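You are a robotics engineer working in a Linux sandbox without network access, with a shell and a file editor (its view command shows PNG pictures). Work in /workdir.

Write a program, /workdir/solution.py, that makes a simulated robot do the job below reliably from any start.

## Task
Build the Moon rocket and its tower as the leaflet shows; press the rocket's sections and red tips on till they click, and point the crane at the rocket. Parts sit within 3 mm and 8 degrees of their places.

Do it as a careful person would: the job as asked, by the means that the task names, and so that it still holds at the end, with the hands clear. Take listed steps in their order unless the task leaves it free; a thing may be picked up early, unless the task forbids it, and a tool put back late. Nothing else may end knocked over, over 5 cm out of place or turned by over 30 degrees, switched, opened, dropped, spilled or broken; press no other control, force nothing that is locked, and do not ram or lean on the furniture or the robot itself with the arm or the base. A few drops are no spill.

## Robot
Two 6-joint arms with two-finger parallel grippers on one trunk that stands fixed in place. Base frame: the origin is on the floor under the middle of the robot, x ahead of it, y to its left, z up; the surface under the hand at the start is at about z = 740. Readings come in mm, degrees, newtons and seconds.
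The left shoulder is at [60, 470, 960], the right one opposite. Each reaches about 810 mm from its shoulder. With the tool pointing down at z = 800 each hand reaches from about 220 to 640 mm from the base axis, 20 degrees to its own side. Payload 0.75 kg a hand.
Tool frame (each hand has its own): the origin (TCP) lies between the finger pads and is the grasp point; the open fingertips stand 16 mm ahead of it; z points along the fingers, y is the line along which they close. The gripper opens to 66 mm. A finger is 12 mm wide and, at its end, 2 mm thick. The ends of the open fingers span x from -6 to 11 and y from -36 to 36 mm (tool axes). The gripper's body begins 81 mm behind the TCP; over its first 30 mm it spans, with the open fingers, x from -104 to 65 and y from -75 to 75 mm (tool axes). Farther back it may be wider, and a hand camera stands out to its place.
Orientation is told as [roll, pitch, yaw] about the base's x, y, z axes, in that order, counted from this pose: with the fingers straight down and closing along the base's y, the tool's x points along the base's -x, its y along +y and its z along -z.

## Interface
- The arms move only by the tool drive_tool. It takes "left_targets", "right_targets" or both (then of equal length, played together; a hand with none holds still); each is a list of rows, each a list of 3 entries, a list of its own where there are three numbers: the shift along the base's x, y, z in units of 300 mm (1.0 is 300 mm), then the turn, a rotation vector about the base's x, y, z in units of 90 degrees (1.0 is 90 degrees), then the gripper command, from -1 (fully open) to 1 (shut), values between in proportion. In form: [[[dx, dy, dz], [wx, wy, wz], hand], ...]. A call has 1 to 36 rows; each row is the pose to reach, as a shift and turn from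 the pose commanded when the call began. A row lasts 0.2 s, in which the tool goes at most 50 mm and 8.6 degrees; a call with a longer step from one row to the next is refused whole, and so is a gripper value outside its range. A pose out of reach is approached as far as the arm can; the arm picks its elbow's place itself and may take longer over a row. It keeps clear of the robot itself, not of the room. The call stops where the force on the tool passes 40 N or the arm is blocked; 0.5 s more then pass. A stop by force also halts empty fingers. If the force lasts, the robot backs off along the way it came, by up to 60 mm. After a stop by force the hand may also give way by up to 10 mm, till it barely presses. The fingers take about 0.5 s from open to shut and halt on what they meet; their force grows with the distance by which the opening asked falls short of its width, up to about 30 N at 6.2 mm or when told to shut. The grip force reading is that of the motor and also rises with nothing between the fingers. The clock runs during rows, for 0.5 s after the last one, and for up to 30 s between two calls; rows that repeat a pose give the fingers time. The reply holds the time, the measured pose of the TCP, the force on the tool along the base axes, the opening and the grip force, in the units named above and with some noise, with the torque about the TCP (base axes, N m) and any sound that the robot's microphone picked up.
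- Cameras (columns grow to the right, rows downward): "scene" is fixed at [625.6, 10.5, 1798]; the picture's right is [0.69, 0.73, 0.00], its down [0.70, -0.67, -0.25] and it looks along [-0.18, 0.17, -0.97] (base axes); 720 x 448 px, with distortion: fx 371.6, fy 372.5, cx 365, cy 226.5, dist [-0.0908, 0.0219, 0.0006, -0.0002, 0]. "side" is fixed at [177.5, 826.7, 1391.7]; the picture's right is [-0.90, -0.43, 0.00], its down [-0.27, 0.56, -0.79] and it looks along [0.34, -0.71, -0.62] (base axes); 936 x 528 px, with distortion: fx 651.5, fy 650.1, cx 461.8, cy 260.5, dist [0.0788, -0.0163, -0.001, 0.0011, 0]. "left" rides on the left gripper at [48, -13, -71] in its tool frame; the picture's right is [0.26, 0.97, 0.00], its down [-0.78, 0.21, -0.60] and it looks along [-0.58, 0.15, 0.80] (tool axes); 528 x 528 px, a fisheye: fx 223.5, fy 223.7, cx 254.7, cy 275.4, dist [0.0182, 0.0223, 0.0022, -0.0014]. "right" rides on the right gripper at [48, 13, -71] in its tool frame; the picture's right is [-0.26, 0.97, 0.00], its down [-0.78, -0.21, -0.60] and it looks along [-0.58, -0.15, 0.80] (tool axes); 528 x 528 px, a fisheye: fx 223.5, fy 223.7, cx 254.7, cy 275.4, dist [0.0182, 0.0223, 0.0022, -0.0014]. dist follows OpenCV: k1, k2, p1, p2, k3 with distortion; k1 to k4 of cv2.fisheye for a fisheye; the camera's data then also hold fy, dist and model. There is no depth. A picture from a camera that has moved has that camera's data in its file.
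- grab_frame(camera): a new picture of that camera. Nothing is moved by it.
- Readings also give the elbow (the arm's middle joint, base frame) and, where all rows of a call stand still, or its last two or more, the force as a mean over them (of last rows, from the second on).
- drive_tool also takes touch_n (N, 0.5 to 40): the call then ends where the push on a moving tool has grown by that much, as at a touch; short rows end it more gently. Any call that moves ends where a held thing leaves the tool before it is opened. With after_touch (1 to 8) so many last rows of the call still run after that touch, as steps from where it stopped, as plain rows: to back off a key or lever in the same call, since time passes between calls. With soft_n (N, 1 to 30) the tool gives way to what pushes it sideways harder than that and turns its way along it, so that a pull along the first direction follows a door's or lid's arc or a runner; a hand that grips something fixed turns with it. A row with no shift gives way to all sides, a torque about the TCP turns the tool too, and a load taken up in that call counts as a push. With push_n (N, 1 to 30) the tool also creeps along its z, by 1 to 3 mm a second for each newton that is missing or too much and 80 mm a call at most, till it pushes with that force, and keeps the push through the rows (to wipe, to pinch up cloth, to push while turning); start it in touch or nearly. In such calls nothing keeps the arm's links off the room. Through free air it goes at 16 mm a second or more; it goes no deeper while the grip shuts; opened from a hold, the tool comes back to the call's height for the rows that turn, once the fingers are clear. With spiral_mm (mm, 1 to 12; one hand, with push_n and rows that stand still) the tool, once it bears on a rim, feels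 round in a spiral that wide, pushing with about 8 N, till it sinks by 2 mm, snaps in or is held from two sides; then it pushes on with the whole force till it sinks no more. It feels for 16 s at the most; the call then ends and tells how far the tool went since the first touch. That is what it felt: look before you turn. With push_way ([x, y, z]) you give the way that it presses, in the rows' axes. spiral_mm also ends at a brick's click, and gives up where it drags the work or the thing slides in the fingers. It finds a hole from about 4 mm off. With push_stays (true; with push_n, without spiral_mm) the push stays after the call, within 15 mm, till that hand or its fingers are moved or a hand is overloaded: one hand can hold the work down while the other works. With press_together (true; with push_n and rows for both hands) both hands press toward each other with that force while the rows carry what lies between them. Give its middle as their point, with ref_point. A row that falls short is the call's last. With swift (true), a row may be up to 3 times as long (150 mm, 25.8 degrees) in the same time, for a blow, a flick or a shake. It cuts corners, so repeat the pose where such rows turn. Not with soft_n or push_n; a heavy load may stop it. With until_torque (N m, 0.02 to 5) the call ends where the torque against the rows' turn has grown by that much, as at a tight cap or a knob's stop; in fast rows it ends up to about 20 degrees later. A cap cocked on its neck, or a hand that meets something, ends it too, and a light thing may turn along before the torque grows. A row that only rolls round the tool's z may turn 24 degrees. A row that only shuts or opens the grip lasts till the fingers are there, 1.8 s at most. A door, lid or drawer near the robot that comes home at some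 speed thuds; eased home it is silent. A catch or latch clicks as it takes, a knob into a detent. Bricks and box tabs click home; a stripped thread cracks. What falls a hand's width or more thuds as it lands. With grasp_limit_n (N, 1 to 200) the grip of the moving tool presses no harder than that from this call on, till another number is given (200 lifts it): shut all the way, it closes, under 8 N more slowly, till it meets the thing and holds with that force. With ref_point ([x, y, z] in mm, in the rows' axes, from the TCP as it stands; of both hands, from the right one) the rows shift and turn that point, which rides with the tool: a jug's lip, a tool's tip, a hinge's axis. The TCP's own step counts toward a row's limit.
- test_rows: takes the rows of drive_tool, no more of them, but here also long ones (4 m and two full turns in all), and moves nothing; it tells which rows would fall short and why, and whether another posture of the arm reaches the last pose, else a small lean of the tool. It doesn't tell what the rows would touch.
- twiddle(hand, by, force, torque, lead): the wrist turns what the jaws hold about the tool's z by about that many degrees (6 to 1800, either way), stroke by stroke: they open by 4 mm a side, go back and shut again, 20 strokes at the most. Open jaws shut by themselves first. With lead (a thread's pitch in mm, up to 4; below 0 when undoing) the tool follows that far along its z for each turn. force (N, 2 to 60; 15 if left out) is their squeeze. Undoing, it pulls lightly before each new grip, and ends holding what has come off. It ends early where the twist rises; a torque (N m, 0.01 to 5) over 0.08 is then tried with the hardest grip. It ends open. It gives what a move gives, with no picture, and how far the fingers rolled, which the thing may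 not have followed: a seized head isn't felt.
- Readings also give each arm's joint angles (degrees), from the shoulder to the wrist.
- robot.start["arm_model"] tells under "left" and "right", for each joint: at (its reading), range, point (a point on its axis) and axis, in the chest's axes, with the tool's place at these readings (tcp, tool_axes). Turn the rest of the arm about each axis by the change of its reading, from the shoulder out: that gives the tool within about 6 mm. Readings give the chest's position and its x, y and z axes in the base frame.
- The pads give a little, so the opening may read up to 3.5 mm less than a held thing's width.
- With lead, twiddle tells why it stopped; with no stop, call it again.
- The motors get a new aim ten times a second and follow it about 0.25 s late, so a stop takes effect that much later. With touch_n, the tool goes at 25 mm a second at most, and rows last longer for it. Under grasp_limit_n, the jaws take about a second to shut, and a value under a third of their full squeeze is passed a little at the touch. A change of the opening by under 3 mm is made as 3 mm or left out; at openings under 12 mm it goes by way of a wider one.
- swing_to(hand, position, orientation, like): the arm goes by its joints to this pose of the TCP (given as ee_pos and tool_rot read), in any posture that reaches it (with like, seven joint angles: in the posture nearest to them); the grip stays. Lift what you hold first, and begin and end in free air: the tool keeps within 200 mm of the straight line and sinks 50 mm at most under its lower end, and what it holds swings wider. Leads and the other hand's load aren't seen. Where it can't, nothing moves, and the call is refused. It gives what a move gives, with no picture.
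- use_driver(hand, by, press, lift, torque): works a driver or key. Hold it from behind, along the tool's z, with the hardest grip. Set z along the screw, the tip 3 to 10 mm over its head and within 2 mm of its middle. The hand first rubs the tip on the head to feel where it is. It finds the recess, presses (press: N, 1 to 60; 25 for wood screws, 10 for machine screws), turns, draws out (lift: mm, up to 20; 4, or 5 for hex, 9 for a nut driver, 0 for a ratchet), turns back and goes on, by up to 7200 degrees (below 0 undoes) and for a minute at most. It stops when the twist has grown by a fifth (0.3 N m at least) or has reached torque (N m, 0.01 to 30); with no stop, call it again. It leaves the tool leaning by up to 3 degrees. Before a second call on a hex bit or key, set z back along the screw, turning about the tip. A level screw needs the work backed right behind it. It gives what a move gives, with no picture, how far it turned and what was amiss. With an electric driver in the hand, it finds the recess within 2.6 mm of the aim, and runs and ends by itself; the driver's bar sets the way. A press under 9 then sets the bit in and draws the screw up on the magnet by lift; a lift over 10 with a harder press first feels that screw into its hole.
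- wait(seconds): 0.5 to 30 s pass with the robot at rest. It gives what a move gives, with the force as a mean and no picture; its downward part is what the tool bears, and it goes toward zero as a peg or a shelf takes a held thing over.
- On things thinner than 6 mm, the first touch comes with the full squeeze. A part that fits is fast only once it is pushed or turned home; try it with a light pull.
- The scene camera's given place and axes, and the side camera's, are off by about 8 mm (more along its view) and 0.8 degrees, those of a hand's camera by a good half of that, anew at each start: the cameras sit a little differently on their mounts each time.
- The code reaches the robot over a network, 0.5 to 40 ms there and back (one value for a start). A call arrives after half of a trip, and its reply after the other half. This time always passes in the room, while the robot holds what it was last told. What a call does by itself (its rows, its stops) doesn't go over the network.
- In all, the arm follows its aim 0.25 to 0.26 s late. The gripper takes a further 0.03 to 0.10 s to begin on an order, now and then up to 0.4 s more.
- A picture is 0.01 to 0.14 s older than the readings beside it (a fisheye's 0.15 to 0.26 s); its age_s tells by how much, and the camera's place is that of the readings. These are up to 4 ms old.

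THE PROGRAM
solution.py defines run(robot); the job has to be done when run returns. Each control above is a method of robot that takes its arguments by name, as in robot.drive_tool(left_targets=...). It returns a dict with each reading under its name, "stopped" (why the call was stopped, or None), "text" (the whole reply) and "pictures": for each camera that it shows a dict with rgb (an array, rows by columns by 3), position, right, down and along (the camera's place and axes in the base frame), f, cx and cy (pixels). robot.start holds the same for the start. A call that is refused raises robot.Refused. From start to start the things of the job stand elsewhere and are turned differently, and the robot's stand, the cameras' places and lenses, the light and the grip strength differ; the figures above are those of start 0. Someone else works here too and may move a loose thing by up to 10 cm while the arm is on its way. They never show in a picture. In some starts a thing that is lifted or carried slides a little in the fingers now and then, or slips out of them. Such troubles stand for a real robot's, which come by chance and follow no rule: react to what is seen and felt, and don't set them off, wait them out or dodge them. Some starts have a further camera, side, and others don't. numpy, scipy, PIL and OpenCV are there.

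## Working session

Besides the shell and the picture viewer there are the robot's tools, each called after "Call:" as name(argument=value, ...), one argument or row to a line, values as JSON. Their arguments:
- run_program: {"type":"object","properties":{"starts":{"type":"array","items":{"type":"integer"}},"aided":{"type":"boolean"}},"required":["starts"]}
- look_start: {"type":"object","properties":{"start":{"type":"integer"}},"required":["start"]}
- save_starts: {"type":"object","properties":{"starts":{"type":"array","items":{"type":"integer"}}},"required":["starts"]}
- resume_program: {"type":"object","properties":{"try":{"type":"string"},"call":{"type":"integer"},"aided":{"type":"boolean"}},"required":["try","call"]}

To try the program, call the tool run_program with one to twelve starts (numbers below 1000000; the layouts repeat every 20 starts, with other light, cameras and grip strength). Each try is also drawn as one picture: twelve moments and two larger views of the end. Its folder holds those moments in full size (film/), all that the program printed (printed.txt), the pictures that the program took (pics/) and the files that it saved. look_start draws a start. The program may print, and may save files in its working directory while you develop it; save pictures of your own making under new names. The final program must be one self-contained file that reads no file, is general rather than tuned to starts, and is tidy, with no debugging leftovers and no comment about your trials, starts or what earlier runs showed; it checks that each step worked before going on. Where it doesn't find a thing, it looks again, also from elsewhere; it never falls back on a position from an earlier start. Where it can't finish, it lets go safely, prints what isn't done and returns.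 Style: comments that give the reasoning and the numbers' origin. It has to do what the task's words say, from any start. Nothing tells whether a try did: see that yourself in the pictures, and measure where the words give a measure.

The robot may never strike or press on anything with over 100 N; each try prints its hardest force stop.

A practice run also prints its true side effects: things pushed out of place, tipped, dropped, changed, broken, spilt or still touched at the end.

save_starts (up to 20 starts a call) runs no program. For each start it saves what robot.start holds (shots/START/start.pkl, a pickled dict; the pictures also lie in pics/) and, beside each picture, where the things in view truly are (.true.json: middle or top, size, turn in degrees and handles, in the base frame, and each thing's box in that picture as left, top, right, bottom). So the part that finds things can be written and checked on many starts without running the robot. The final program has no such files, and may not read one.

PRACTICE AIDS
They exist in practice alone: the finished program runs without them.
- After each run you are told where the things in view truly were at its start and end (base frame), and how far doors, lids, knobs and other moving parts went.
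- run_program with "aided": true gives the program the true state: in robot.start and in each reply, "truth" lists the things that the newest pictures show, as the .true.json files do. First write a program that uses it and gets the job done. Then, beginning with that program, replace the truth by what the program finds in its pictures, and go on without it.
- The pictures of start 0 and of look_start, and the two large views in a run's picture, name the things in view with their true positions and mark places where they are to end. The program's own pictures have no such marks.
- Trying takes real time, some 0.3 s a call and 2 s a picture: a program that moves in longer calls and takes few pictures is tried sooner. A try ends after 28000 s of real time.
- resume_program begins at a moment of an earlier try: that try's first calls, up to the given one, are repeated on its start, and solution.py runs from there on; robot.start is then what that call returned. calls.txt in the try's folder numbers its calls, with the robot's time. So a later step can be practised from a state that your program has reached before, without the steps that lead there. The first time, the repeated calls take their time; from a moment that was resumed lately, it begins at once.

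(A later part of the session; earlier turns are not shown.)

```bash
cd /workdir && cat src/j_survey.py src/k_build.py
```

```text
# ------------------------------------------------------------------ getting about, and keeping track

class Mishap(Exception):
    """A step didn't work out; it may be tried again."""


class Surveyor(Rig):
    """Knows where everything is: the landmarks, the loose parts and what must not be touched.

    Whatever a picture fails to show at its place goes into lost, to be searched for."""

    # Large parts are looked for first, so that their pixels aren't taken for small ones.
    KIT = "first second tail tower tower booster booster ring third crane tip tip fin fin fin fin capsule escape".split()
    # The share of its edges that a thing must show. True things show 60 % or more, wrong places under 40 %.
    FOUND, MISSED = 0.5, 0.35
    # Heights, headings and tilts of the hand for seeing a spot from several sides.
    VIEWS = (210, 0, 10), (185, -40, 10), (185, 40, 10), (165, 0, -10)

    def __init__(self, robot):
        super().__init__(robot)
        self.outlines = {arm: Outline(arm) for arm in self.arms}
        self.obstacles = [Body("stand", stand_shape(), np.eye(4))]
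        self.pad, self.trays, self.loose, self.lost, self.parked = None, [], [], [], set()
        self.finders = {name: Finder(name, kind.shape, range(0, kind.period, ROUND), kind.period) for name, kind in KINDS.items()}
        for name, shape, headings in (("leaflet", leaflet_shape(), range(-45, 46, ROUND)),  # it faces its reader
                                      ("green tray", tray_shape("green"), range(0, 180, ROUND)),
                                      ("blue tray", tray_shape("blue"), range(0, 180, ROUND)),
                                      ("pad", pad_shape(), range(0, 360, ROUND))):
            self.finders[name] = Finder(name, shape, headings)

    # -------------------------------------------------------------- moving

    def travel(self, arm, goal):
        path = route(self.outlines[arm], goal, self.things + self.obstacles)
        if path is None:
            raise Mishap("there is no room on the way")
        self.parked.discard(arm)
        self.follow(arm, path, rest=2)
        if self.cut_short:
            raise Mishap("the arm was stopped on its way")
        # No friction is as large as 2.5 degrees, so the robot must then have changed its command by itself.
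        if not arm.sure or abs(arm.q - path[-1]).max() > np.radians(2.5):
            self.take_command(arm)
            self.move(arm, goal, 8, rest=2)

    def park(self, arm):
        """Takes a hand to the side of the table, out of the other's way and the scene camera's."""
        if arm not in self.parked:
            self.travel(arm, shift(280, arm.side * 520, 1040) @ TOOL_DOWN)
            self.parked.add(arm)

    def work_with(self, arm):
        for other in self.arms:
            if other is not arm:
                self.park(other)

    def correct(self, arm, goal, tolerance, tries=2):
        """Friction leaves a move off by about a millimetre each way, by chance, so another may do better."""
        for _ in range(tries):
            miss = goal[:3, 3] - arm.T[:3, 3]
            if norm(miss[:2]) < tolerance and abs(miss[2]) < 1.8:
                break
            self.move(arm, goal, 4)

    def view(self, arm, point, height, heading, tilt):
        """Brings a hand's camera to where it has a point of the table in view, ahead of the fingers, if it can."""
        way = point[:2] - arm.chain.shoulder[:2]
        for higher, back, ahead in sorted(itertools.product((0, 50, 110, 180), (0, 50, 100), (0, 20)), key=sum):
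            x, y = arm.chain.shoulder[:2] + unit(way) * np.clip(norm(way) - 70 - back, 250, 510 + 3 * ahead - back)
            goal = upright(x, y, TABLE_Z + height + higher, bearing(way) + heading) @ turn("y", -tilt - ahead) @ TOOL_DOWN
            load = apply(arm.held.local, KINDS[arm.held.name].skin) if arm.held else np.zeros((0, 3))
            others = [body for body in self.things + self.obstacles if body is not arm.held]
            if strain(arm, goal) < 3 and self.outlines[arm].room(arm.angles(goal), OPEN, others, load) > 2.4:
                self.work_with(arm)
                arm.opening = arm.opening if arm.held else OPEN
                self.travel(arm, goal)
                return True
        return False

    def nearest_arm(self, point):
        return min(self.arms, key=lambda arm: (arm.held is None, norm(point[:2] - arm.chain.shoulder[:2])))

    # -------------------------------------------------------------- looking

    def missed(self, fit, body):
        """Whether a picture that shows enough of a body's place doesn't show the body.

        Glare can wipe out a flat thing's edges, so what is built on it may vouch for it."""
        share, count = fit.seen(body)
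        built = [thing for thing in self.things if thing.rides(body) and thing not in self.loose]
        return count > 40 and max(share, fit.seen(*built)[0]) < self.MISSED

    def look(self, picture, free=None, reach=(9, 3), guesses=300, without=()):
        """Fits the arm, the landmarks and the free things to a picture of a hand.

        A tray that doesn't fit is just left out, since each part on it is looked for by itself."""
        free, covariance = free or {}, self.covariance.copy()
        fixed = [body for body in self.things
                 if body not in [*self.loose, *free, *without] and not any(map(body.rides, self.lost))]
        fit = self.fit(picture, fixed + list(free), free, reach, guesses)
        if self.missed(fit, self.pad):  # if it was only nudged, a wider search catches it again
            fit.undo()
            self.loosen(self.pad, 8)
            fit = self.fit(picture, fixed + list(free), free, (max(reach[0], 30), 9, 3), max(guesses, 2000))
        moved = [body for body in self.landmarks if self.missed(fit, body)]
        if not moved:
            self.accept(fit)
            return fit
        fit.undo()
        self.covariance = covariance
        if self.pad in moved:
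            self.lost.append(self.pad)
        return self.look(picture, free, reach, guesses, [*without, *moved])

    def check_on_others(self, picture, but):
        """Refines the loose parts that a picture shows from near by, and notes those that have gone."""
        for part in self.loose:
            if part not in [but, *self.lost] and norm(part.T[:3, 3] - picture.T[:3, 3]) < 260:
                fit = Fit([picture], self.things, [part], {part: resting_spread(part, 1.5)}, None, (8, 3), 100)
                if self.missed(fit, part):
                    self.lost.append(part)
                if fit.seen(part)[0] < 0.7 or fit.seen(part)[1] < 40:
                    fit.undo()

    def scout(self, arm, point, views=VIEWS, reach=(12, 4), guesses=500, without=()):
        """Pictures of a spot from several sides."""
        pictures = []
        for view in views:
            if self.view(arm, point, *view):
                pictures.append(self.shoot(arm))
                self.look(pictures[-1], None, reach, guesses, without)
                pictures[-1].freeze()
        return pictures

    # -------------------------------------------------------------- finding

    def spots(self, spacing, middle=None, radius=np.inf):
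        """Where a thing may rest (x, y, floor): anywhere within reach, or near some point."""
        grid = lattice(*WORK_AREA, spacing)
        grid = grid if middle is None else grid[norm(grid - middle[:2]) < radius]
        return np.c_[grid, floor_under(self.landmarks, grid)[0]]

    def settle_on_floor(self, part):
        """Makes a loose part ride on the tray or pad that it rests on."""
        middle = apply(part.T, part.shape.middle)[None, :2]
        part.attach(next((body for body in self.landmarks if floor_under([body], middle)[0] > TABLE_Z), None))

    def find_landmarks(self):
        """Finds the leaflet, the trays and the pad: in the scene camera's picture, or else from a raised hand."""
        found = {}
        spots = np.insert(lattice((200, -650), (900, 650), 14), 2, TABLE_Z, axis=1)
        for arm, y in [(None, 0)] * 2 + [(arm, arm.side * y) for y in (250, 0, 100) for arm in self.arms]:
            if arm and not self.view(arm, np.array([450, y]), 300, 0, 10):
                continue
            picture = self.shoot(arm) if arm else Picture(self.robot.grab_frame(camera="scene")["pictures"]["scene"])
            picture.freeze()
            view = Evidence(picture, [], self.obstacles + list(found.values()))
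            for name in ("leaflet", "green tray", "blue tray", "pad"):
                if name not in found:
                    body, share = self.finders[name].find([view], spots[spots[:, 0] > 480] if name == "leaflet" else spots,
                                                          self.obstacles + list(found.values()))
                    if share > (0.4 if name == "leaflet" else 0.6):  # the leaflet's print hides many of its edges
                        found[name] = body
                        view.explain([body])
            if len(found) == 4:
                self.obstacles.append(found["leaflet"])
                self.pad, self.trays = found["pad"], [found["green tray"], found["blue tray"]]
                self.add_landmarks([*self.trays, self.pad])
                return
        raise Mishap("the leaflet, the trays and the pad weren't all found")

    def align(self, pictures):
        """Makes the trays and some pictures agree, since parts are told by how they differ from their ground."""
        play = spread(1.5, 1.5, 1.5, 0.3, 0.3, 0.3)
        for tray in self.trays:
            near = [picture for picture in pictures if norm(picture.T[:2, 3] - tray.T[:2, 3]) < 230]
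            fit = Fit(near, self.things, [tray], {tray: spread(10, 10, yaw=3), **dict.fromkeys(near, play)}, None, (30, 9, 3), 2000)
            if self.missed(fit, tray):
                fit.undo()
                self.relocate(tray, near)
            self.loosen(tray, 2)
        for picture in pictures:
            Fit([picture], self.things, self.landmarks, {picture: play}, None, (8, 3), 100)

    def find_parts(self, names, pictures, spots):
        """Looks for loose parts at spots in pictures of the hands, and returns the names of those that weren't found."""
        others = self.obstacles + [body for body in self.things if body not in self.landmarks]
        views, missing = [Evidence(picture, self.landmarks, others) for picture in pictures], []
        for name in names:
            part, share = self.finders[name].find(views, spots, self.things) if views else (None, 0)
            if share < self.FOUND:
                missing.append(name)
                continue
            self.settle_on_floor(part)
            self.things.append(part)
            self.loose.append(part)
            for view in views:
                view.explain([part])
                # Each part that is found also pins the pictures down better for the smaller ones to come.
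                Fit([view.picture], self.things, self.things, {view.picture: spread(0.7, 0.7, 0.7, 0.15, 0.15, 0.15)}, None, (3,))
        return missing

    def search_round(self, names, point, views, radius):
        pictures = self.scout(self.nearest_arm(point), point, views)
        self.align(pictures)
        return self.find_parts(names, pictures, self.spots(4, point, radius))

    def search(self, names, near):
        """Looks for parts round a point, then round the landmarks, then all over the table."""
        names = self.search_round(names, near, self.VIEWS, 170)
        wider = [body.T[:2, 3] for body in self.landmarks] + list(lattice((320, -480), (700, 500), 240))
        for point in sorted(wider, key=lambda point: norm(point - near[:2])):
            if names:
                names = self.search_round(names, point, self.VIEWS[:3], 200)
        if names:
            raise Mishap(f"the {names[0]} is nowhere to be seen")

    def survey(self):
        """Finds everything, and calibrates both arms by what their cameras see of the landmarks."""
        if not self.pad:
            for arm in self.arms:
                self.take_command(arm)
            for arm in self.arms:
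                self.park(arm)
            self.find_landmarks()
        pictures, middle = [], self.pad.T[:3, 3]
        for arm in self.arms[::-1]:
            # Until the arm is calibrated, its readings and the landmarks may together be 45 px off.
            # So wide a search could take a far tray's plain edges for others, so trays count only from near by.
            self.scout(arm, middle, [(240, 0, 10)], (48, 14, 4), 4000, self.trays)
            pictures += self.scout(arm, middle, [(210, 35, 25), (210, -35, 20)], (24, 9, 3), 2000, self.trays)
            for tray, other in itertools.permutations(self.trays):
                if self.nearest_arm(tray.T[:3, 3]) is arm:
                    pictures += self.scout(arm, tray.T[:3, 3], self.VIEWS, (24, 9, 3), 2000, [other])
        self.recover()
        self.align(pictures)
        spots, missing = self.spots(4), collections.Counter(self.KIT) - collections.Counter(part.name for part in self.loose)
        missing = self.find_parts(missing.elements(), pictures, spots[spots[:, 2] == TABLE_Z + TRAY_FLOOR])
        if missing:
            self.search(missing, self.trays[0].T[:3, 3])

    def relocate(self, landmark, pictures):
        """Finds a tray or the pad that was moved, if it can; what stands on it goes along."""
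        grounds = [body for body in self.landmarks if body is not landmark]
        others = [body for body in self.things + self.obstacles if not body.rides(landmark)]
        views = [Evidence(picture, grounds, others, [landmark]) for picture in pictures]
        spots = self.spots(8, landmark.T[:3, 3], 140) * (1, 1, 0) + (0, 0, TABLE_Z)
        body, share = self.finders[landmark.name].find(views, spots, others) if views else (None, 0)
        if share > self.FOUND:
            # A tray looks the same either way round, and a shove doesn't turn it so far.
            landmark.T = upright(*body.T[:3, 3], yaw_of(landmark.T) + wrap(yaw_of(body.T) - yaw_of(landmark.T), 180))
            self.loosen(landmark, 3)
        return share > self.FOUND

    def recover(self):
        """Searches for whatever is lost. A part can be searched for only with empty hands."""
        if self.pad in self.lost:
            self.lost.remove(self.pad)  # it may show again from elsewhere
            middle = self.pad.T[:3, 3]
            pictures = self.scout(self.nearest_arm(middle), middle, ((260, 0, 10), (230, -40, 10), (230, 40, 10)))
            if self.pad in self.lost:
                if not self.relocate(self.pad, pictures):
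                    raise Mishap("the pad isn't to be found")
                self.lost.remove(self.pad)
        parts = sorted(self.lost, key=lambda part: self.KIT.index(part.name))
        if parts and not any(arm.held for arm in self.arms):
            for part in parts:
                for listed in (self.lost, self.loose, self.things):
< truncated lines 269-376 >
...picture = arm.held, self.shoot(arm)
        if not self.holds(arm):
            raise Mishap(f"the {part.name} isn't in the fingers")
        before = part.local
        for size, reach, guesses in ((doubt, (9, 3), 300), (7, (30, 9, 3), 3000)):
            # The pads let it slide between them and swivel about their line, but little else.
            free = {part: spread_about(arm.T @ GRIP_POINT, part.T, size, 0.3, size, 0.4, 1.5 * size, 0.4)}
            # A built part stands a little off its place, by the play of all joints below it.
            fit = self.look(picture, {**free, **({base: spread(0.4, 0.4, 0.2)} if base else {})}, reach, guesses)
            if fit.seen(part)[0] > self.FOUND or fit.seen(part)[1] < 15:
                return fit
            part.local = before
        raise Mishap(f"the {part.name} has shifted in the fingers")

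    def take(self, part, leg):
        arm, kind = leg.arm, KINDS[part.name]

        def above(height):
            return leaned(arm, shift(0, 0, height) @ part.T @ leg.hold, part.T[:3, 3] + (0, 0, height))

        part.T = part.T @ leg.spin
        arm.opening = kind.opening
        self.travel(arm, above(leg.rise + 25))
        self.recognise(arm, part)
        self.move(arm, above(leg.rise), 8, rest=2)
        self.sight(arm, part, 1)
        self.correct(arm, above(leg.rise), (kind.opening - kind.width) / 5, 4)
        try:
            self.move(arm, above(1), 5, rest=2, free=False, touch_n=14)
            # Friction may keep the hand up to 6 mm high; a fingertip that lands on the part keeps it 11 or more.
            if arm.T[2, 3] > above(9)[2, 3]:
                raise self.lose(part, "was in the fingers' way")
            self.sight(arm, part, 0.6)
        except Mishap:
            self.move(arm, shift(0, 0, leg.rise) @ arm.T, 5, free=False)
            raise
        self.correct(arm, above(0), 1.5)
        self.grip(arm, 0, kind.force)
        if part.parent in self.trays:  # the light tray follows a part that the fingers pull aside, above all a fin
            self.loosen(part.parent, 3 if part.name == "fin" else 1.5)
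        self.origin, arm.held = part.T, part
        part.attach(arm)
        # Shutting has centred the part between the fingers and squared it to them.
        miss = gap(inverse(leg.hold @ GRIP_POINT), inverse(GRIP_POINT) @ part.local)
        swivel = GRIP_POINT @ pose(axes=rotation((0, miss[4], 0))) @ inverse(leg.hold @ GRIP_POINT)
        grip = (leg.hold @ GRIP_POINT)[:3, 3]
        part.local = shift(*(apply(part.local, grip) - apply(swivel, grip)) * (1, 0, 1)) @ swivel
        if not self.holds(arm):
            self.release(arm, self.origin, None, leg.rise)
            raise self.lose(part, "wasn't gripped")
        self.move(arm, leaned(arm, shift(0, 0, 20) @ arm.T, part.T[:3, 3] + (0, 0, 20)), 5, rest=2)
        self.inspect(arm, 1.2)

    # -------------------------------------------------------------- putting it down

    def let_go(self, arm, T, parent):
        """Opens the fingers; the part is then taken to be at T."""
        part, arm.held = arm.held, None
        self.grip(arm, KINDS[part.name].opening)
        part.attach(parent)
        part.T = T

    def release(self, arm, T, parent, rise):
        """Lets go of the part and lifts the fingers clear of it."""
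        self.let_go(arm, T, parent)
        self.move(arm, leaned(arm, shift(0, 0, rise) @ arm.T, T[:3, 3] + (0, 0, rise)), 5, rest=2)

    def price(self, arm, place, rise):
        """How awkward it is to bring the held part down to a pose as it now sits in the fingers (inf: impossible)."""
        part, outline = arm.held, self.outlines[arm]
        tools = [shift(0, 0, height) @ place @ inverse(part.local) for height in (3, rise)]
        others = [body for body in self.things + self.obstacles if body is not part]
        room = min(outline.room(arm.angles(tool), KINDS[part.name].opening, others) for tool in tools)
        return strain(arm, np.array(tools)).max() + 8 * (1 - min(room, 1)) ** 2 if room > outline.LEAST / 2 else np.inf

    def set_down(self, arm, spot, rise):
        part = arm.held

        def above(height):
            return leaned(arm, shift(0, 0, height) @ spot @ inverse(part.local), spot[:3, 3] + (0, 0, height))

        self.travel(arm, above(25))
        with contextlib.suppress(Mishap):  # it is lowered till it bears, however it sits
            self.inspect(arm, 2.5)
        self.move(arm, above(5), 6)
        self.correct(arm, above(5), 2, 1)
        self.move(arm, above(-2), 1.5, free=False)
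        self.press(arm, above(0), 8, lambda: part.T[2, 3] < spot[2, 3] + 1)
        self.release(arm, pose((*part.T[:2, 3], spot[2, 3]), spot[:3, :3]), None, rise)
        self.settle_on_floor(part)
        self.sight(arm, part, 1.5)

    def put_away(self, arm):
        """Frees a hand after a mishap, by setting its part down where that is easiest."""
        part, kind = arm.held, KINDS[arm.held.name]
        if not self.holds(arm):
            floor = floor_under(self.landmarks, part.T[None, :2, 3])[0][0]
            self.release(arm, upright(*part.T[:2, 3], floor), None, 10)
            self.lose(part, "has slipped out")
            return
        others = [body for body in self.things + self.obstacles if body is not part]
        spots = [rest.T @ spin for rest in resting_places(self.landmarks, others, kind) for spin in kind.spins]
        spots += [self.origin] * (part.name != "fin")  # a fin might miss its narrow holder
        spots.sort(key=lambda spot: strain(arm, spot @ inverse(part.local)) + norm(spot[:3, 3] - part.T[:3, 3]) / 300)
        rise = kind.shape.high[2] + 22 - inverse(part.local)[2, 3]
        spot = next((spot for spot in spots[:300] if self.price(arm, spot, rise) < 6), self.origin)
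        self.set_down(arm, spot, max(rise, 35))

    def mount(self, leg):
        """Brings the held part onto its peg or into its slot, presses it home and lets go."""
        arm, part, step = leg.arm, leg.arm.held, leg.station.step
        base = step.ground(self.pad)

        def seat(aside=0.0):
            return base.T @ shift(aside) @ step.local @ leg.end_spin

        def above(height, aside=0.0):
            place = shift(0, 0, height) @ seat(aside)
            return leaned(arm, place @ inverse(part.local), place[:3, 3])

        def height():
            return part.T[2, 3] - seat()[2, 3]

        def entered():
            # That is deeper than the bevels of peg and socket allow for a miss. A catch holds a part up to 4 mm high.
            return height() < max(step.entry - 3.2, 4.1)

        def look(doubt):
            fit = self.inspect(arm, doubt, base if step.base else None)
            if self.pad in self.lost:
                raise Mishap("the pad has been moved")
            if step.base and self.missed(fit, base):
                self.shaken = True
                raise Mishap(f"the {step.base.title} isn't in its place")

        self.sounds.clear()
        self.travel(arm, above(step.entry + 25, step.aside))
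        look(2.5)
        if self.price(arm, seat(), step.entry + 8) == np.inf:
            raise Mishap(f"the {part.name} sits too far askew in the fingers")
        self.move(arm, above(step.entry + 4, step.aside), 6, rest=2)
        for radii in ((1.2,), (1.2, 2.2), (1.5, 2.5, 3.2), (0.8, 1.8, 2.8), (1.2, 2.2, 3.5)):
            look(0.8)
            self.correct(arm, above(step.entry + 3.5), 0.9, 3)
            self.move(arm, above(step.entry - 6), 1.5, free=False)
            self.press(arm, above(0), 8, entered)
            for radius in radii:
                if not entered():
                    self.stir(arm, above(step.entry - 1), radius, 6)
                    self.press(arm, above(0), 8, entered)
            if entered() and height() > 4.1:
                self.move(arm, above(0), 2.5, free=False)
                self.press(arm, above(0), 16, lambda: height() < 3.5)
            # The fits are loose: what is left of the way, the part slides by its own weight.
            if entered() and height() < 5.5:
                break
            self.move(arm, above(step.entry + 6), 3, rest=2, free=False)
        else:
            raise Mishap(f"the {step.title} didn't find its seat")
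        self.loosen(self.pad, 0.7)
        tool = above(0)
        self.let_go(arm, seat(), base)
        if step.clicks:
            self.press_home(arm, part, tool)
        self.move(arm, leaned(arm, shift(0, 0, leg.end_rise) @ tool, part.T[:3, 3] + (0, 0, leg.end_rise)), 5, rest=2)
        self.confirm(arm, part, step)

    def clicked(self):
        """Whether the part has clicked, and any joint below that the jerk popped open has clicked shut again."""
        return self.heard("snap") + self.heard("click") > self.heard("pop")

    def press_home(self, arm, part, tool):
        """Presses a part on till it clicks: with the fingertips on its shoulder, since the pads slide at 15 N or so."""
        kind = KINDS[part.name]
        height, opening = kind.neck
        play = max(kind.shape.distance(np.array([(0, opening / 2, height + 3.5)]))[0], 0)
        # Of a tilted finger only a corner bears. Beside the part's axis it would slide off, so it is put right over it.
        stance = inverse(part.T) @ tool
        end = apply(stance, FINGER_END)
        lowest = end[:, 2].min()
        stance = shift(*-end[end[:, 2] < lowest + 3, :2].mean(0), height - lowest) @ stance

        def poised(clear):
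            place = shift(0, 0, clear) @ part.T
            return leaned(arm, place @ stance, place[:3, 3])

        for _ in range(5):
            if self.clicked():
                break
            self.move(arm, poised(3.5), 5, rest=2)
            self.look(self.shoot(arm), {part: spread(0.5, 0.5, 0.5)})
            self.correct(arm, poised(3.5), 1.2, 3)
            self.grip(arm, opening, kind.force - 3)
            if play:
                self.correct(arm, poised(3.5), 1.5)
                self.move(arm, poised(-1.5), 1.5, free=False)
            # Pushing down from wherever the fingertips have landed bends the stack least, unless they hold its neck aside.
            aside = (inverse(arm.T) @ poised(0))[1, 3]
            line = arm.T @ shift(y=aside - np.clip(aside, -play, play))
            if norm((line - poised(0))[:2, 3]) < 1.5 + 0.07 * opening:  # a wider shoulder forgives more
                self.press(arm, line, self.HARDEST, lambda: self.clicked() or arm.T[2, 3] < poised(-7.5)[2, 3])
            self.grip(arm, kind.opening)

    def confirm(self, arm, part, step):
        """Looks whether a part that was let go is in its place; if not, it counts as loose again.

        From above, a picture tells a height only to some 7 mm; the finer test was the one by touch."""
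        seat = part.local
        share, count = self.look(self.shoot(arm), {part: spread(1, 1, 3, 1, 1)}, (14, 3), 600).seen(part)
        if count > 25 and share < self.MISSED:
            raise self.lose(part, "isn't in its place")
        if step.clicks and self.clicked():
            step.fast = True
        elif gap(seat, part.local)[2] > 10:
            raise Mishap(f"the {step.title} isn't home")
        part.local, step.part = step.local, part
        self.loose.remove(part)

    # -------------------------------------------------------------- the whole job

    def audit(self):
        """Looks the built parts over. One that is gone counts as loose again, and so does what stood on it."""
        middle = self.pad.T[:3, 3]
        pictures = self.scout(self.nearest_arm(middle), middle, ((330, -30, 25), (330, 30, 25)))
        self.sounds.clear()
        self.shaken, gone = self.pad in self.lost, []
        if self.shaken:
            raise Mishap("the pad has been moved")
        for step in itertools.chain(*self.groups):
            if step.part:
                fit = Fit(pictures, self.things, [step.part], {step.part: spread(1, 1, 1)}, None, (5, 3))
                fit.undo()
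                if self.missed(fit, step.part) or step.base in gone:
                    gone.append(step)
                    self.loose.append(step.part)
                    self.lost.append(step.part)
                    step.part, step.fast = None, False
        if gone:
            raise Mishap(f"the {gone[0].title} isn't in its place any more")

    def advance(self, steps, chance):
        """Makes one carry toward any of these steps."""
        if not any(part.name == steps[0].name for part in self.loose):
            self.search([steps[0].name], self.pad.T[:3, 3])
        _, leg, part = next_carry(list(self.outlines.values()), self.landmarks, self.things + self.obstacles, self.loose,
                                  [step.station(self.pad) for step in steps], chance)
        if leg is None:
            raise self.lose(part, "can't be brought to its place by either hand")
        self.work_with(leg.arm)
        self.take(part, leg)
        if leg.station.step:
            self.mount(leg)
        else:
            self.set_down(leg.arm, leg.station.T @ leg.end_spin, leg.end_rise)

    def free_hands(self):
        for arm in self.arms:
            if arm.held:
                self.put_away(arm)

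    def due(self):
        """The steps that may come next."""
        return next(filter(None, ([step for step in group if step.part is None] for group in self.groups)), [])

    def build(self):
        rounds = collections.Counter()
        while True:
            task = self.ready, *self.due()
            rounds[task] += 1
            if rounds[task] > self.ROUNDS:
                raise Mishap("one step has failed too often")
            try:
                if not self.ready:
                    self.survey()
                    self.arrange_pad()
                    self.ready = True
                self.free_hands()
                self.recover()
                if self.shaken or self.heard("thud") or not self.due():
                    self.audit()
                if not self.due():
                    return
                self.advance(self.due(), 0.4 * max(rounds[task] - 3, 0))
            except (Mishap, self.robot.Refused) as mishap:
                print(f"Trying again: {mishap}.")

    def withdraw(self):
        """Sets down what is held and takes both hands clear, as far as that can be done."""
        for action in [self.free_hands] + [functools.partial(self.park, arm) for arm in self.arms]:
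            with contextlib.suppress(Mishap, self.robot.Refused):
                action()


def run(robot):
    builder = Builder(robot)
    try:
        builder.build()
    except Mishap as mishap:
        print(f"Giving up: {mishap}.")
    builder.withdraw()
    undone = [step.title + (" (no click was heard)" if step.part else "")
              for step in itertools.chain(*builder.groups) if step.part is None or step.clicks and not step.fast]
    print("Not done: " + ", ".join(undone) if undone else "The rocket and its tower are built.")
```

```bash
cd /workdir && sed -n 262,270p src/j_survey.py; sed -n 1,112p src/k_build.py
```

```text
                if not self.relocate(self.pad, pictures):
                    raise Mishap("the pad isn't to be found")
                self.lost.remove(self.pad)
        parts = sorted(self.lost, key=lambda part: self.KIT.index(part.name))
        if parts and not any(arm.held for arm in self.arms):
            for part in parts:
                for listed in (self.lost, self.loose, self.things):
                    listed.remove(part)
            self.search([part.name for part in parts], parts[0].T[:3, 3])
# ------------------------------------------------------------------ building

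class Builder(Surveyor):
    ROUNDS = 10  # carries and mishaps that one step may take before the job is given up
    HARDEST = 36  # N; push fits take up to about 25, and the joints' friction some more

    def __init__(self, robot):
        super().__init__(robot)
        self.groups = leaflet_steps()
        self.origin = None  # where the held part was taken from
        self.ready = False  # whether everything is found and the pad in reach
        self.shaken = False  # whether there is a sign that something built has come apart

    def heard(self, word):
        return sum(sound.count(word) for sound in self.sounds)

    def lose(self, part, why):
        if part not in self.lost:
            self.lost.append(part)
        return Mishap(f"the {part.name} {why}")

    # -------------------------------------------------------------- the pad

    def arrange_pad(self):
        """Draws the pad a little nearer or turns it, if a place on it is all but out of both hands' reach.

        28 mm keep its pegs over ground that it has stood on; with 20 degrees, that is well within what the task allows."""
        def costs(place):
            pad = Body("pad", self.pad.shape, place)
            return rehearse(list(self.outlines.values()), pad, self.trays, self.loose, self.obstacles)

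        def clear(place):
            skin = apply(place, self.pad.shape.skin(10))
            return all(body.distance(skin).min() > 8 for body in self.things + self.obstacles if body is not self.pad)

        here = self.pad.T
        if costs(here).max() > 7:  # a second carry and an awkward posture
            ways = [(0, 0), (-28, 0), (-14, 24), (-14, -24)]
            places = [shift(*way) @ here @ turn("z", yaw) for way in ways for yaw in (0, 20, -20)][1:]
            place = min([here, *filter(clear, places)], key=lambda place: norm(costs(place)) - (place is here))
            if place is not here:
                self.draw_pad(place)

    def draw_pad(self, place):
        """Slides the empty pad over the table by the rocket's square peg, which is 18.2 mm wide."""
        holds = [upright(ROCKET_X, 0, PAD_TOP + 12.5, heading) @ turn("y", -tilt) @ TOOL_DOWN @ inverse(GRIP_POINT)
                 for heading in range(45, 360, 90) for tilt in (0, 12)]
        arm, hold = min(itertools.product(self.arms, holds),
                        key=lambda way: strain(way[0], np.array([shift(z=40) @ self.pad.T, place]) @ way[1]).sum())
        self.work_with(arm)
        arm.opening = 36
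        self.travel(arm, shift(z=40) @ self.pad.T @ hold)
        for height in (14, 0):
            self.look(self.shoot(arm))
            if self.pad in self.lost:
                raise Mishap("the pad has been moved")
            self.move(arm, shift(z=height) @ self.pad.T @ hold, 5, rest=2, free=height > 0)
        self.correct(arm, self.pad.T @ hold, 1.5)
        self.grip(arm, 0)
        if 14 < arm.width < 22:
            grasp = inverse(self.pad.T) @ arm.T
            self.move(arm, place @ grasp, 3, rest=2, free=False)
            self.pad.T = upright(*(arm.T @ inverse(grasp))[:2, 3], TABLE_Z, yaw_of(arm.T @ inverse(grasp)))
        self.grip(arm, 36)
        self.move(arm, shift(z=40) @ arm.T, 5)
        self.loosen(self.pad, 5)
        self.scout(arm, self.pad.T[:3, 3], self.VIEWS[1:3], (24, 9, 3), 2000)

    # -------------------------------------------------------------- taking a part

    def sight(self, arm, part, doubt):
        """Makes sure that a loose part is still about where it was, and refines its pose."""
        before = part.local
        share, count = self.look(self.shoot(arm), {part: resting_spread(part, doubt)}, (8 + 3 * doubt, 4), 600).seen(part)
        if share < self.MISSED and count > 25:
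            part.local = before
            raise self.lose(part, "isn't where it was")

    def recognise(self, arm, part):
        """Takes a first near look at a part, and at those round it.

        From afar a fin, or a part that lies, looks much the same at several headings, so these are all tried."""
        picture, before = self.shoot(arm), part.T
        share = self.look(picture, {part: resting_spread(part, 3)}, (17, 4), 600).seen(part)[0]
        rivals, middle = [(share + 0.03, part.T)], shift(*apply(before, self.finders[part.name].centre))
        for angle in range(30, 360, 30) if lies(part) else [180] * (part.name == "fin"):
            part.T = middle @ turn("z", angle) @ inverse(middle) @ before
            fit = Fit([picture], self.things, [part], {part: resting_spread(part, 3)}, None, (17, 4), 600)
            rivals.append((fit.seen(part)[0], part.T))
        share, part.T = max(rivals, key=lambda rival: rival[0])
        if share < self.FOUND:
            part.T = before
            raise self.lose(part, "isn't where it was")
        if norm(gap(before, part.T)[3:]) > np.radians(25):
            raise Mishap(f"the {part.name} faces another way")
        self.check_on_others(picture, part)
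        if any(body in self.loose and norm(body.T[:2, 3] - part.T[:2, 3]) < 200 for body in self.lost):
            raise Mishap(f"something near the {part.name} has been moved")

    def holds(self, arm):
        """The pads give by up to 3.5 mm, and empty fingers shut to about nothing."""
        return abs(arm.width + 1.5 - KINDS[arm.held.name].width) < 5 and arm.width > 1.2

    def inspect(self, arm, doubt, base=None):
        """Makes sure that the part is still in the fingers, and finds how it sits there and where its base is."""
        part, picture = arm.held, self.shoot(arm)
        if not self.holds(arm):
            raise Mishap(f"the {part.name} isn't in the fingers")
        before = part.local
        for size, reach, guesses in ((doubt, (9, 3), 300), (7, (30, 9, 3), 3000)):
            # The pads let it slide between them and swivel about their line, but little else.
            free = {part: spread_about(arm.T @ GRIP_POINT, part.T, size, 0.3, size, 0.4, 1.5 * size, 0.4)}
```

```bash
cd /workdir && cat src/e_arm.py src/f_rig.py
```

```text
# ------------------------------------------------------------------ the arm's chain

OPEN = 66.0
TOOL_DOWN = pose(axes=np.diag([-1.0, 1.0, -1.0]))


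def tool_pose(place, angles):
    """A pose from the position and the roll, pitch and yaw of the readings."""
    return pose(place, Rotation.from_euler("xyz", angles, degrees=True).as_matrix()) @ TOOL_DOWN


class Chain:
    """One arm's kinematics, with its lengths and ranges from robot.start["arm_model"].

    The six angles (radians) are the heading of the arm, the pitch of the upper arm from upright,
    the elbow, the forearm's roll, the wrist's pitch and the tool's roll, the same way round for both arms."""

    def __init__(self, model, chest):
        joints = [0, 1, 3, 4, 5, 6]  # the third entry of the model is a joint that these arms lack
        points, at = np.array(model["point"]) + chest, np.radians(model["at"])
        self.shoulder = points[1]
        self.upper, self.fore = norm(points[3] - points[1]), norm(points[5] - points[3])
        self.hand = norm(np.array(model["tcp"]) + chest - points[5])
        # The upper arm is cranked: shoulder and elbow aren't in line with its joint's zero.
        self.crank = np.arccos((points[3, 2] - points[1, 2]) / self.upper)
        heading = at[0] * model["axis"][0][2]
        self.crank *= np.sign((points[3] - points[1])[:2] @ (np.cos(heading), np.sin(heading)))
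        self.crank -= at[1]
        self.limits = np.radians(model["range"])[joints]

    def frames(self, q):
        """Each joint's point and axis, and the tool's pose."""
        def about(axis, angle):
            return rotation(np.eye(3)[axis] * angle)

        waist = about(2, q[0])
        elbow = self.shoulder + waist @ about(1, q[1] + self.crank) @ (0, 0, self.upper)
        fore = waist @ about(1, q[1] + q[2] - np.pi / 2)
        wrist = elbow + fore[:, 0] * self.fore
        rolled = fore @ about(0, q[3])
        hand = rolled @ about(1, q[4]) @ about(0, q[5])
        tool = pose(wrist + hand[:, 0] * self.hand, np.c_[-hand[:, 2], hand[:, 1], hand[:, 0]])
        points = np.array([self.shoulder, self.shoulder, elbow, wrist, wrist, wrist])
        axes = np.array([(0, 0, 1), waist[:, 1], waist[:, 1], fore[:, 0], rolled[:, 1], hand[:, 0]])
        return points, axes, tool

    def jacobian(self, q):
        points, axes, tool = self.frames(q)
        return np.c_[np.cross(axes, tool[:3, 3] - points), axes].T

    def burden(self, q):
        """The torques (N m) that the links' weights put on the joints, from a guess at their masses."""
        points, axes, tool = self.frames(q)
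        links = (1, (points[1] + points[2]) / 2, 7.8), (2, 0.4 * points[2] + 0.6 * points[3], 7.2), \
            (5, points[3] + 90 * tool[:3, 2] - 10 * tool[:3, 0], 6.5)  # the last joint before it, its middle, N
        return sum((np.cross(middle - points, (0, 0, -weight / 1000)) * axes).sum(1) * (np.arange(6) <= joint)
                   for joint, middle, weight in links)

    def wrist(self, T):
        return T[..., :3, 3] - self.hand * T[..., :3, 2] - self.shoulder

    def stretch(self, T):
        """The wrist's distance from the shoulder, as a share of the longest."""
        return norm(self.wrist(T)) / (self.upper + self.fore)

    def angles(self, T):
        """The angles for one or many tool poses. Too far a wrist gives an all but straight arm.

        The elbow is up and the wrist's pitch positive, so no way between two postures crosses a singular one."""
        wrist = self.wrist(T)
        far = np.minimum(norm(wrist), 0.998 * (self.upper + self.fore))
        heading, rise = np.arctan2(wrist[..., 1], wrist[..., 0]), np.arctan2(wrist[..., 2], norm(wrist[..., :2]))
        upper = rise + np.arccos(np.clip((self.upper ** 2 + far ** 2 - self.fore ** 2) / (2 * self.upper * far), -1, 1))
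        fore = rise - np.arccos(np.clip((self.fore ** 2 + far ** 2 - self.upper ** 2) / (2 * self.fore * far), -1, 1))
        along = np.stack([np.cos(heading) * np.cos(fore), np.sin(heading) * np.cos(fore), np.sin(fore)], -1)
        left = np.stack([-np.sin(heading), np.cos(heading), 0 * heading], -1)
        hand = np.stack([along, left, np.cross(along, left)], -2) @ T[..., :3, :3]
        lift = np.pi / 2 - upper - self.crank
        return np.stack([heading, lift, np.pi / 2 - fore - lift, np.arctan2(hand[..., 1, 2], -hand[..., 2, 2]),
                         np.arccos(np.clip(hand[..., 0, 2], -1, 1)), np.arctan2(hand[..., 0, 1], -hand[..., 0, 0])], -1)


class Arm(Frame):
    """An arm with its hand. T is the tool's true pose, as far as the pictures have told it."""

    # What makes the readings wrong: offsets of the six joints, of the shoulder's place and of the
    # tool, and a small remainder that changes with the posture.
    DOUBT = np.r_[np.radians([1.2, 1, 1, 2.5, 2.5, 3.5]), 4, 4, 4, 0.7, 0.7, 0.7, np.radians([0.2, 0.2, 0.2]),
                  0.9, 0.9, 0.9, np.radians([0.2, 0.2, 0.2])]
    REMAINDER = slice(15, 21)
    # Measured from commands and readings: a joint hangs by SAG for each N m that it bears, and friction lets it
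    # trail its command whichever way it last went, by PLAY and by DRAG for each N m.
    SAG = np.radians([0, 0.185, 0.165, 1, 0.45, 0])
    PLAY = np.radians([0.25, 0.2, 0.35, 0.08, 0.06, 0.25])
    DRAG = np.radians([0, 0.075, 0, 0, 0, 0])
    # N mm for each radian that a joint is kept from its command, from the force readings in a press.
    STIFFNESS = 1000 * np.array([85, 265, 227, 54, 70, 20])

    def __init__(self, hand, start):
        self.hand, self.side = hand, 1 if hand == "left" else -1
        model, chest = start["arm_model"][hand], np.array(start["chest position"])
        self.chain = Chain(model, chest)
        self.error = np.zeros(len(self.DOUBT))
        super().__init__(np.eye(4))
        tool = pose(np.array(model["tcp"]) + chest, Rotation.from_matrix(np.array(model["tool_axes"]).T).as_matrix())
        self.given_mount = inverse(tool) @ Picture(start["pictures"][hand]).read
        self.mount = self.given_mount
        self.held, self.opening = None, OPEN
        self.read(start)
        self.take_over(self.chain.frames(self.q)[2], sure=False)
        # The camera sits a little off its told place (4 mm, half a degree); the fingers in its picture show how.
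        picture = self.mounted(Picture(start["pictures"][hand]))
        Fit([picture], [], picture.fingers[:4:2], {picture: spread(4, 4, 4, 0.35, 0.35, 0.35)}, None, (30, 10, 4), 3000)
        self.mount = picture.local

    def mounted(self, picture):
        """Makes a picture of this hand's camera ride on the hand, with the fingers as they are now."""
        picture.parent, picture.local = self, self.mount
        picture.fingers = [Body("finger", shape, self.T @ shift(0, side * self.width / 2, 0), self)
                           for side in (-1, 1) for shape in FINGERS[side]] + [Body("rail", RAIL, self.T, self)]
        return picture

    def take_over(self, command, sure):
        """Goes on from a command that the robot has set by itself."""
        self.command, self.sure, self.slack, self.bias = command, sure, np.zeros(6), np.zeros(6)

    def lead(self, q, slack):
        """How far the command must lead the joints, when they have taken up this share (-1 to 1) of their play."""
        burden = self.chain.burden(q)
        return -self.SAG * burden + slack * (self.PLAY + self.DRAG * abs(burden))

    def read(self, reply):
        self.width, self.force = reply[self.hand + "_gripper_width"], np.array(reply[self.hand + "_wrist_force"])
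        self.locate(tool_pose(reply[self.hand + "_ee_pos"], reply[self.hand + "_tool_rot"]))

    def locate(self, reading=None):
        if reading is not None:
            self.q = self.chain.angles(reading)
        self.T = self.tool_at(self.q)

    def tool_at(self, q):
        """The tool's true pose where the joints read q."""
        joints, place, tool, remainder = np.split(self.error, (6, 9, 15))
        return nudge(self.chain.frames(q + joints)[2] @ nudge(np.eye(4), tool), remainder + np.r_[place, 0, 0, 0])

    def angles(self, T):
        """What the joints must read for the tool to be truly at T (one pose or many)."""
        joints, place, tool, remainder = np.split(self.error, (6, 9, 15))
        T = T.copy()
        T[..., :3, 3] -= place + remainder[:3]
        T[..., :3, :3] = rotation(-remainder[3:]) @ T[..., :3, :3]
        return self.chain.angles(T @ inverse(nudge(np.eye(4), tool))) - joints

    def sensitivity(self):
        """The step of the tool's pose for a unit of each error."""
        return np.c_[self.chain.jacobian(self.q + self.error[:6]), np.eye(6, 3), np.kron(np.eye(2), self.T[:3, :3]),
                     np.eye(6)]

    def feasible(self, q):
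        """The nearest angles within the joints' ranges, with a degree to spare for the lead of the command."""
        return np.clip(q, *(self.chain.limits + np.radians([1, -1])).T)

    def line(self, start, goal, stride):
        """Joint angles along a straight way between poses, in steps of at most stride (mm, or sixths of a degree)."""
        step = gap(start, goal)
        count = int(max(norm(step[:3]), 6 * np.degrees(norm(step[3:]))) / stride) + 1
        return list(self.feasible(self.angles(np.array([nudge(start, step * k / count) for k in range(1, count + 1)]))))

    def sweep(self, start, goal):
        """Joint angles that turn evenly from one posture to another, in steps well within a row's limit."""
        step = goal - start
        rates = np.array([self.chain.jacobian(start + share * step) @ step for share in (0, 0.25, 0.5, 0.75, 1)])
        count = int(max(norm(rates[:, :3]).max() / 28, np.degrees(max(norm(rates[:, 3:]).max(), abs(step).max())) / 5.5)) + 1
        return [start + step * k / count for k in range(1, count + 1)]

    def yielding(self):
        """How far each joint's command must be set off for the tool to push straight down with 1 N.

        Simply commanding a lower pose would push sideways too, by up to half as much."""
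        return -self.chain.jacobian(self.q)[2] / self.STIFFNESS

    def commands(self, path, push=0.0):
        """The poses to command so that the joints read these angles in spite of their friction, pushing down (N)."""
        # The robot misses each command by 0.1 degrees or so. A joint that is right already is better left to stick.
        moving = abs(np.array(path) - self.q).max(0) > np.radians(0.06)
        poses, before, pushed = [], self.q, push * self.yielding()
        for q in path:
            self.slack = moving * np.clip(self.slack + (q - before) / np.radians(0.03), -1, 1)
            poses.append(self.chain.frames(q + pushed + self.bias + self.lead(q, self.slack))[2])
            before = q
        return poses

    def row(self, T):
        step = gap(self.command, T)
        return [list(step[:3] / 300), list(np.degrees(step[3:]) / 90), float(1 - 2 * self.opening / OPEN)]
# ------------------------------------------------------------------ the robot and what it knows

class Rig:
    """Both arms and the things on the table, kept in step with the pictures.

    One covariance covers the errors of both arms and the places of the landmarks (pad and trays),
    so that every picture of a landmark also calibrates the arm that took it."""

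    TRIM = 3.5  # mm; the arm is as stiff as 4 N/mm along its length, and its friction holds back up to about 10 N

    def __init__(self, robot):
        self.robot, self.reply, self.cut_short = robot, robot.start, False
        self.arms = [Arm(hand, robot.start) for hand in ("left", "right")]
        self.things, self.landmarks, self.sounds = [], [], []
        self.covariance = np.diag(np.tile(Arm.DOUBT, 2) ** 2)
        size = len(Arm.DOUBT)
        self.states = {arm: np.arange(size) + k * size for k, arm in enumerate(self.arms)}

    def take_command(self, arm):
        """Rows count from the commanded pose, which no reading tells; a swing to a pose just above makes it known."""
        place, angles = np.add(self.reply[arm.hand + "_ee_pos"], (0, 0, 15)), list(self.reply[arm.hand + "_tool_rot"])
        with contextlib.suppress(self.robot.Refused):  # the guess at the command is good to some mm, so it will do
            self.reply = self.robot.swing_to(hand=arm.hand, position=list(place), orientation=angles,
                                             like=list(self.reply[arm.hand + "_joint angles"]))
            arm.read(self.reply)
            arm.take_over(tool_pose(place, angles), sure=True)

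    def add_landmarks(self, bodies):
        """Takes on landmarks from a fixed camera, which may have seen them all up to 25 mm off the same way."""
        first = len(self.covariance)
        self.covariance = np.pad(self.covariance, (0, 3 * len(bodies)))
        self.covariance[first:, first:] = np.kron(np.ones((len(bodies), len(bodies))), np.diag([12.0, 12.0, 0.0]) ** 2)
        for k, body in enumerate(bodies):
            self.states[body] = first + 3 * k + np.arange(3)
            self.loosen(body, 5)
        self.landmarks += bodies
        self.things += bodies

    def loosen(self, landmark, doubt):
        """Allows for a landmark having shifted by doubt (mm), and turned by as much at 150 mm from its middle."""
        self.covariance[self.states[landmark], self.states[landmark]] += np.square([doubt, doubt, doubt / 150])

    def forget(self, arm, way):
        """The remainder of an arm's error is another one after a way (mm) of 150 or so.

        The other errors are let to wander a little too, or many pictures from one place would make them too sure."""
        states, kept = self.states[arm][Arm.REMAINDER], np.exp(-(way / 150) ** 2)
        arm.error[Arm.REMAINDER] *= kept
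        arm.bias *= 0.5 + kept / 2
        self.covariance[states] *= kept
        self.covariance[:, states] *= kept
        self.covariance[states, states] += (1.02 - kept ** 2) * Arm.DOUBT[Arm.REMAINDER] ** 2
        self.covariance[self.states[arm], self.states[arm]] += (0.004 * Arm.DOUBT) ** 2

    def shoot(self, arm):
        picture = Picture(self.robot.grab_frame(camera=arm.hand)["pictures"][arm.hand])
        arm.locate(picture.read @ inverse(arm.given_mount))
        return arm.mounted(picture)

    def fit(self, picture, wanted, free=None, reach=(6, 3), guesses=0):
        """Fits the arms, the landmarks and the free things to a picture; accept() or undo() must follow."""
        root = np.linalg.cholesky(self.covariance)
        linked = {arm: arm.sensitivity() @ root[self.states[arm]] for arm in self.arms}
        linked.update({body: np.eye(6)[:, [0, 1, 5]] @ root[self.states[body]] for body in self.landmarks})
        return Fit([picture], self.things, wanted, free or {}, linked, reach, guesses)

    def accept(self, fit):
        root, size = np.linalg.cholesky(self.covariance), len(self.covariance)
        self.covariance = root @ np.linalg.inv(fit.information)[:size, :size] @ root.T
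        for arm in self.arms:
            arm.error += root[self.states[arm]] @ fit.x[:size]
            arm.locate()

    def drive(self, arm, poses, rest=0, **options):
        """Commands poses, in as many calls as it takes; a stop ends them."""
        poses, start = poses + poses[-1:] * rest, arm.T
        for first in range(0, len(poses), 36):
            batch = poses[first:first + 36]
            self.reply = self.robot.drive_tool(**{arm.hand + "_targets": [arm.row(T) for T in batch]}, **options)
            arm.command = batch[-1]
            self.sounds += [line for line in self.reply["text"].splitlines() if line.startswith("heard")]
            self.cut_short = bool(self.reply["stopped"]) or "out of reach" in self.reply["text"]
            if self.cut_short:
                break
        for each in self.arms:
            each.read(self.reply)
        if self.cut_short:  # the robot then holds the hand where it is, by a command that can only be guessed
            arm.take_over(arm.chain.frames(arm.q + arm.lead(arm.q, 0))[2], sure=False)
        step = gap(start, arm.T)
        self.forget(arm, norm(step[:3]) + 200 * norm(step[3:]))
        arm.locate()

    def follow(self, arm, path, rest=1, free=True, **options):
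        """Runs through joint angles. A way that ends in free air tells how far the command must lead the joints."""
        self.drive(arm, arm.commands(path), rest, **options)
        if free and not self.cut_short:
            # Most of what one move misses by is chance, so only a part of it is learned.
            arm.bias += 0.45 * (arm.chain.angles(arm.command) - arm.q - arm.lead(arm.q, arm.slack) - arm.bias)

    def move(self, arm, goal, stride=20, rest=1, free=True, **options):
        self.follow(arm, arm.line(arm.T, goal, stride), rest, free, **options)

    def grip(self, arm, opening, force=200):
        arm.opening = opening
        self.drive(arm, [arm.command], 2, grasp_limit_n=force)

    def bear(self, arm, line, force):
        """Commands the hand onto the upright through a pose, at its present height, pushing down with a force (N)."""
        q = arm.angles(shift(0, 0, arm.T[2, 3] - line[2, 3]) @ line)
        steps = np.linspace(arm.chain.angles(arm.command), q + arm.lead(q, 0) + force * arm.yielding(), 4)[1:]
        self.drive(arm, [arm.chain.frames(step)[2] for step in steps], 1)

    def press(self, arm, line, most, done):
        """Pushes down along the upright through a pose, harder and harder up to most (N) or until done(), and lets up.

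        As the push changes, the joints' friction lets the hand stray by some mm, and the stack leans with it.
        A click then jerks the stack and unlatches a joint below, so each stray is made up for before the next step."""
        trim, force = np.zeros(2), 0

        def push():
            self.bear(arm, shift(*trim) @ line, force)
            stray = (arm.T - line)[:2, 3]
            trim[:] = np.clip(trim - 0.8 * stray, -self.TRIM, self.TRIM)
            return norm(stray)

        # The robot would stop at a reading of 40 N.
        while force < most and not done() and norm(arm.force) < 34:
            force += 4
            for _ in range(3):
                if push() < 0.7 or done():
                    break
        while force > 0:
            trim *= max(force - 8, 0) / force
            force = max(force - 8, 0)
            push()

    def stir(self, arm, centre, radius, force):
        """Takes the tool out from a pose, round it and back while it bears down, for a part to drop into its hole."""
        angles = np.radians(np.arange(0, 481, 24))
        radii = radius * np.minimum(np.minimum(angles, angles[::-1]) / np.radians(72), 1)
        path = arm.angles(np.array([shift(r * np.cos(a), r * np.sin(a)) @ centre for a, r in zip(angles, radii)]))
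        self.drive(arm, arm.commands(path, force), 1)
```

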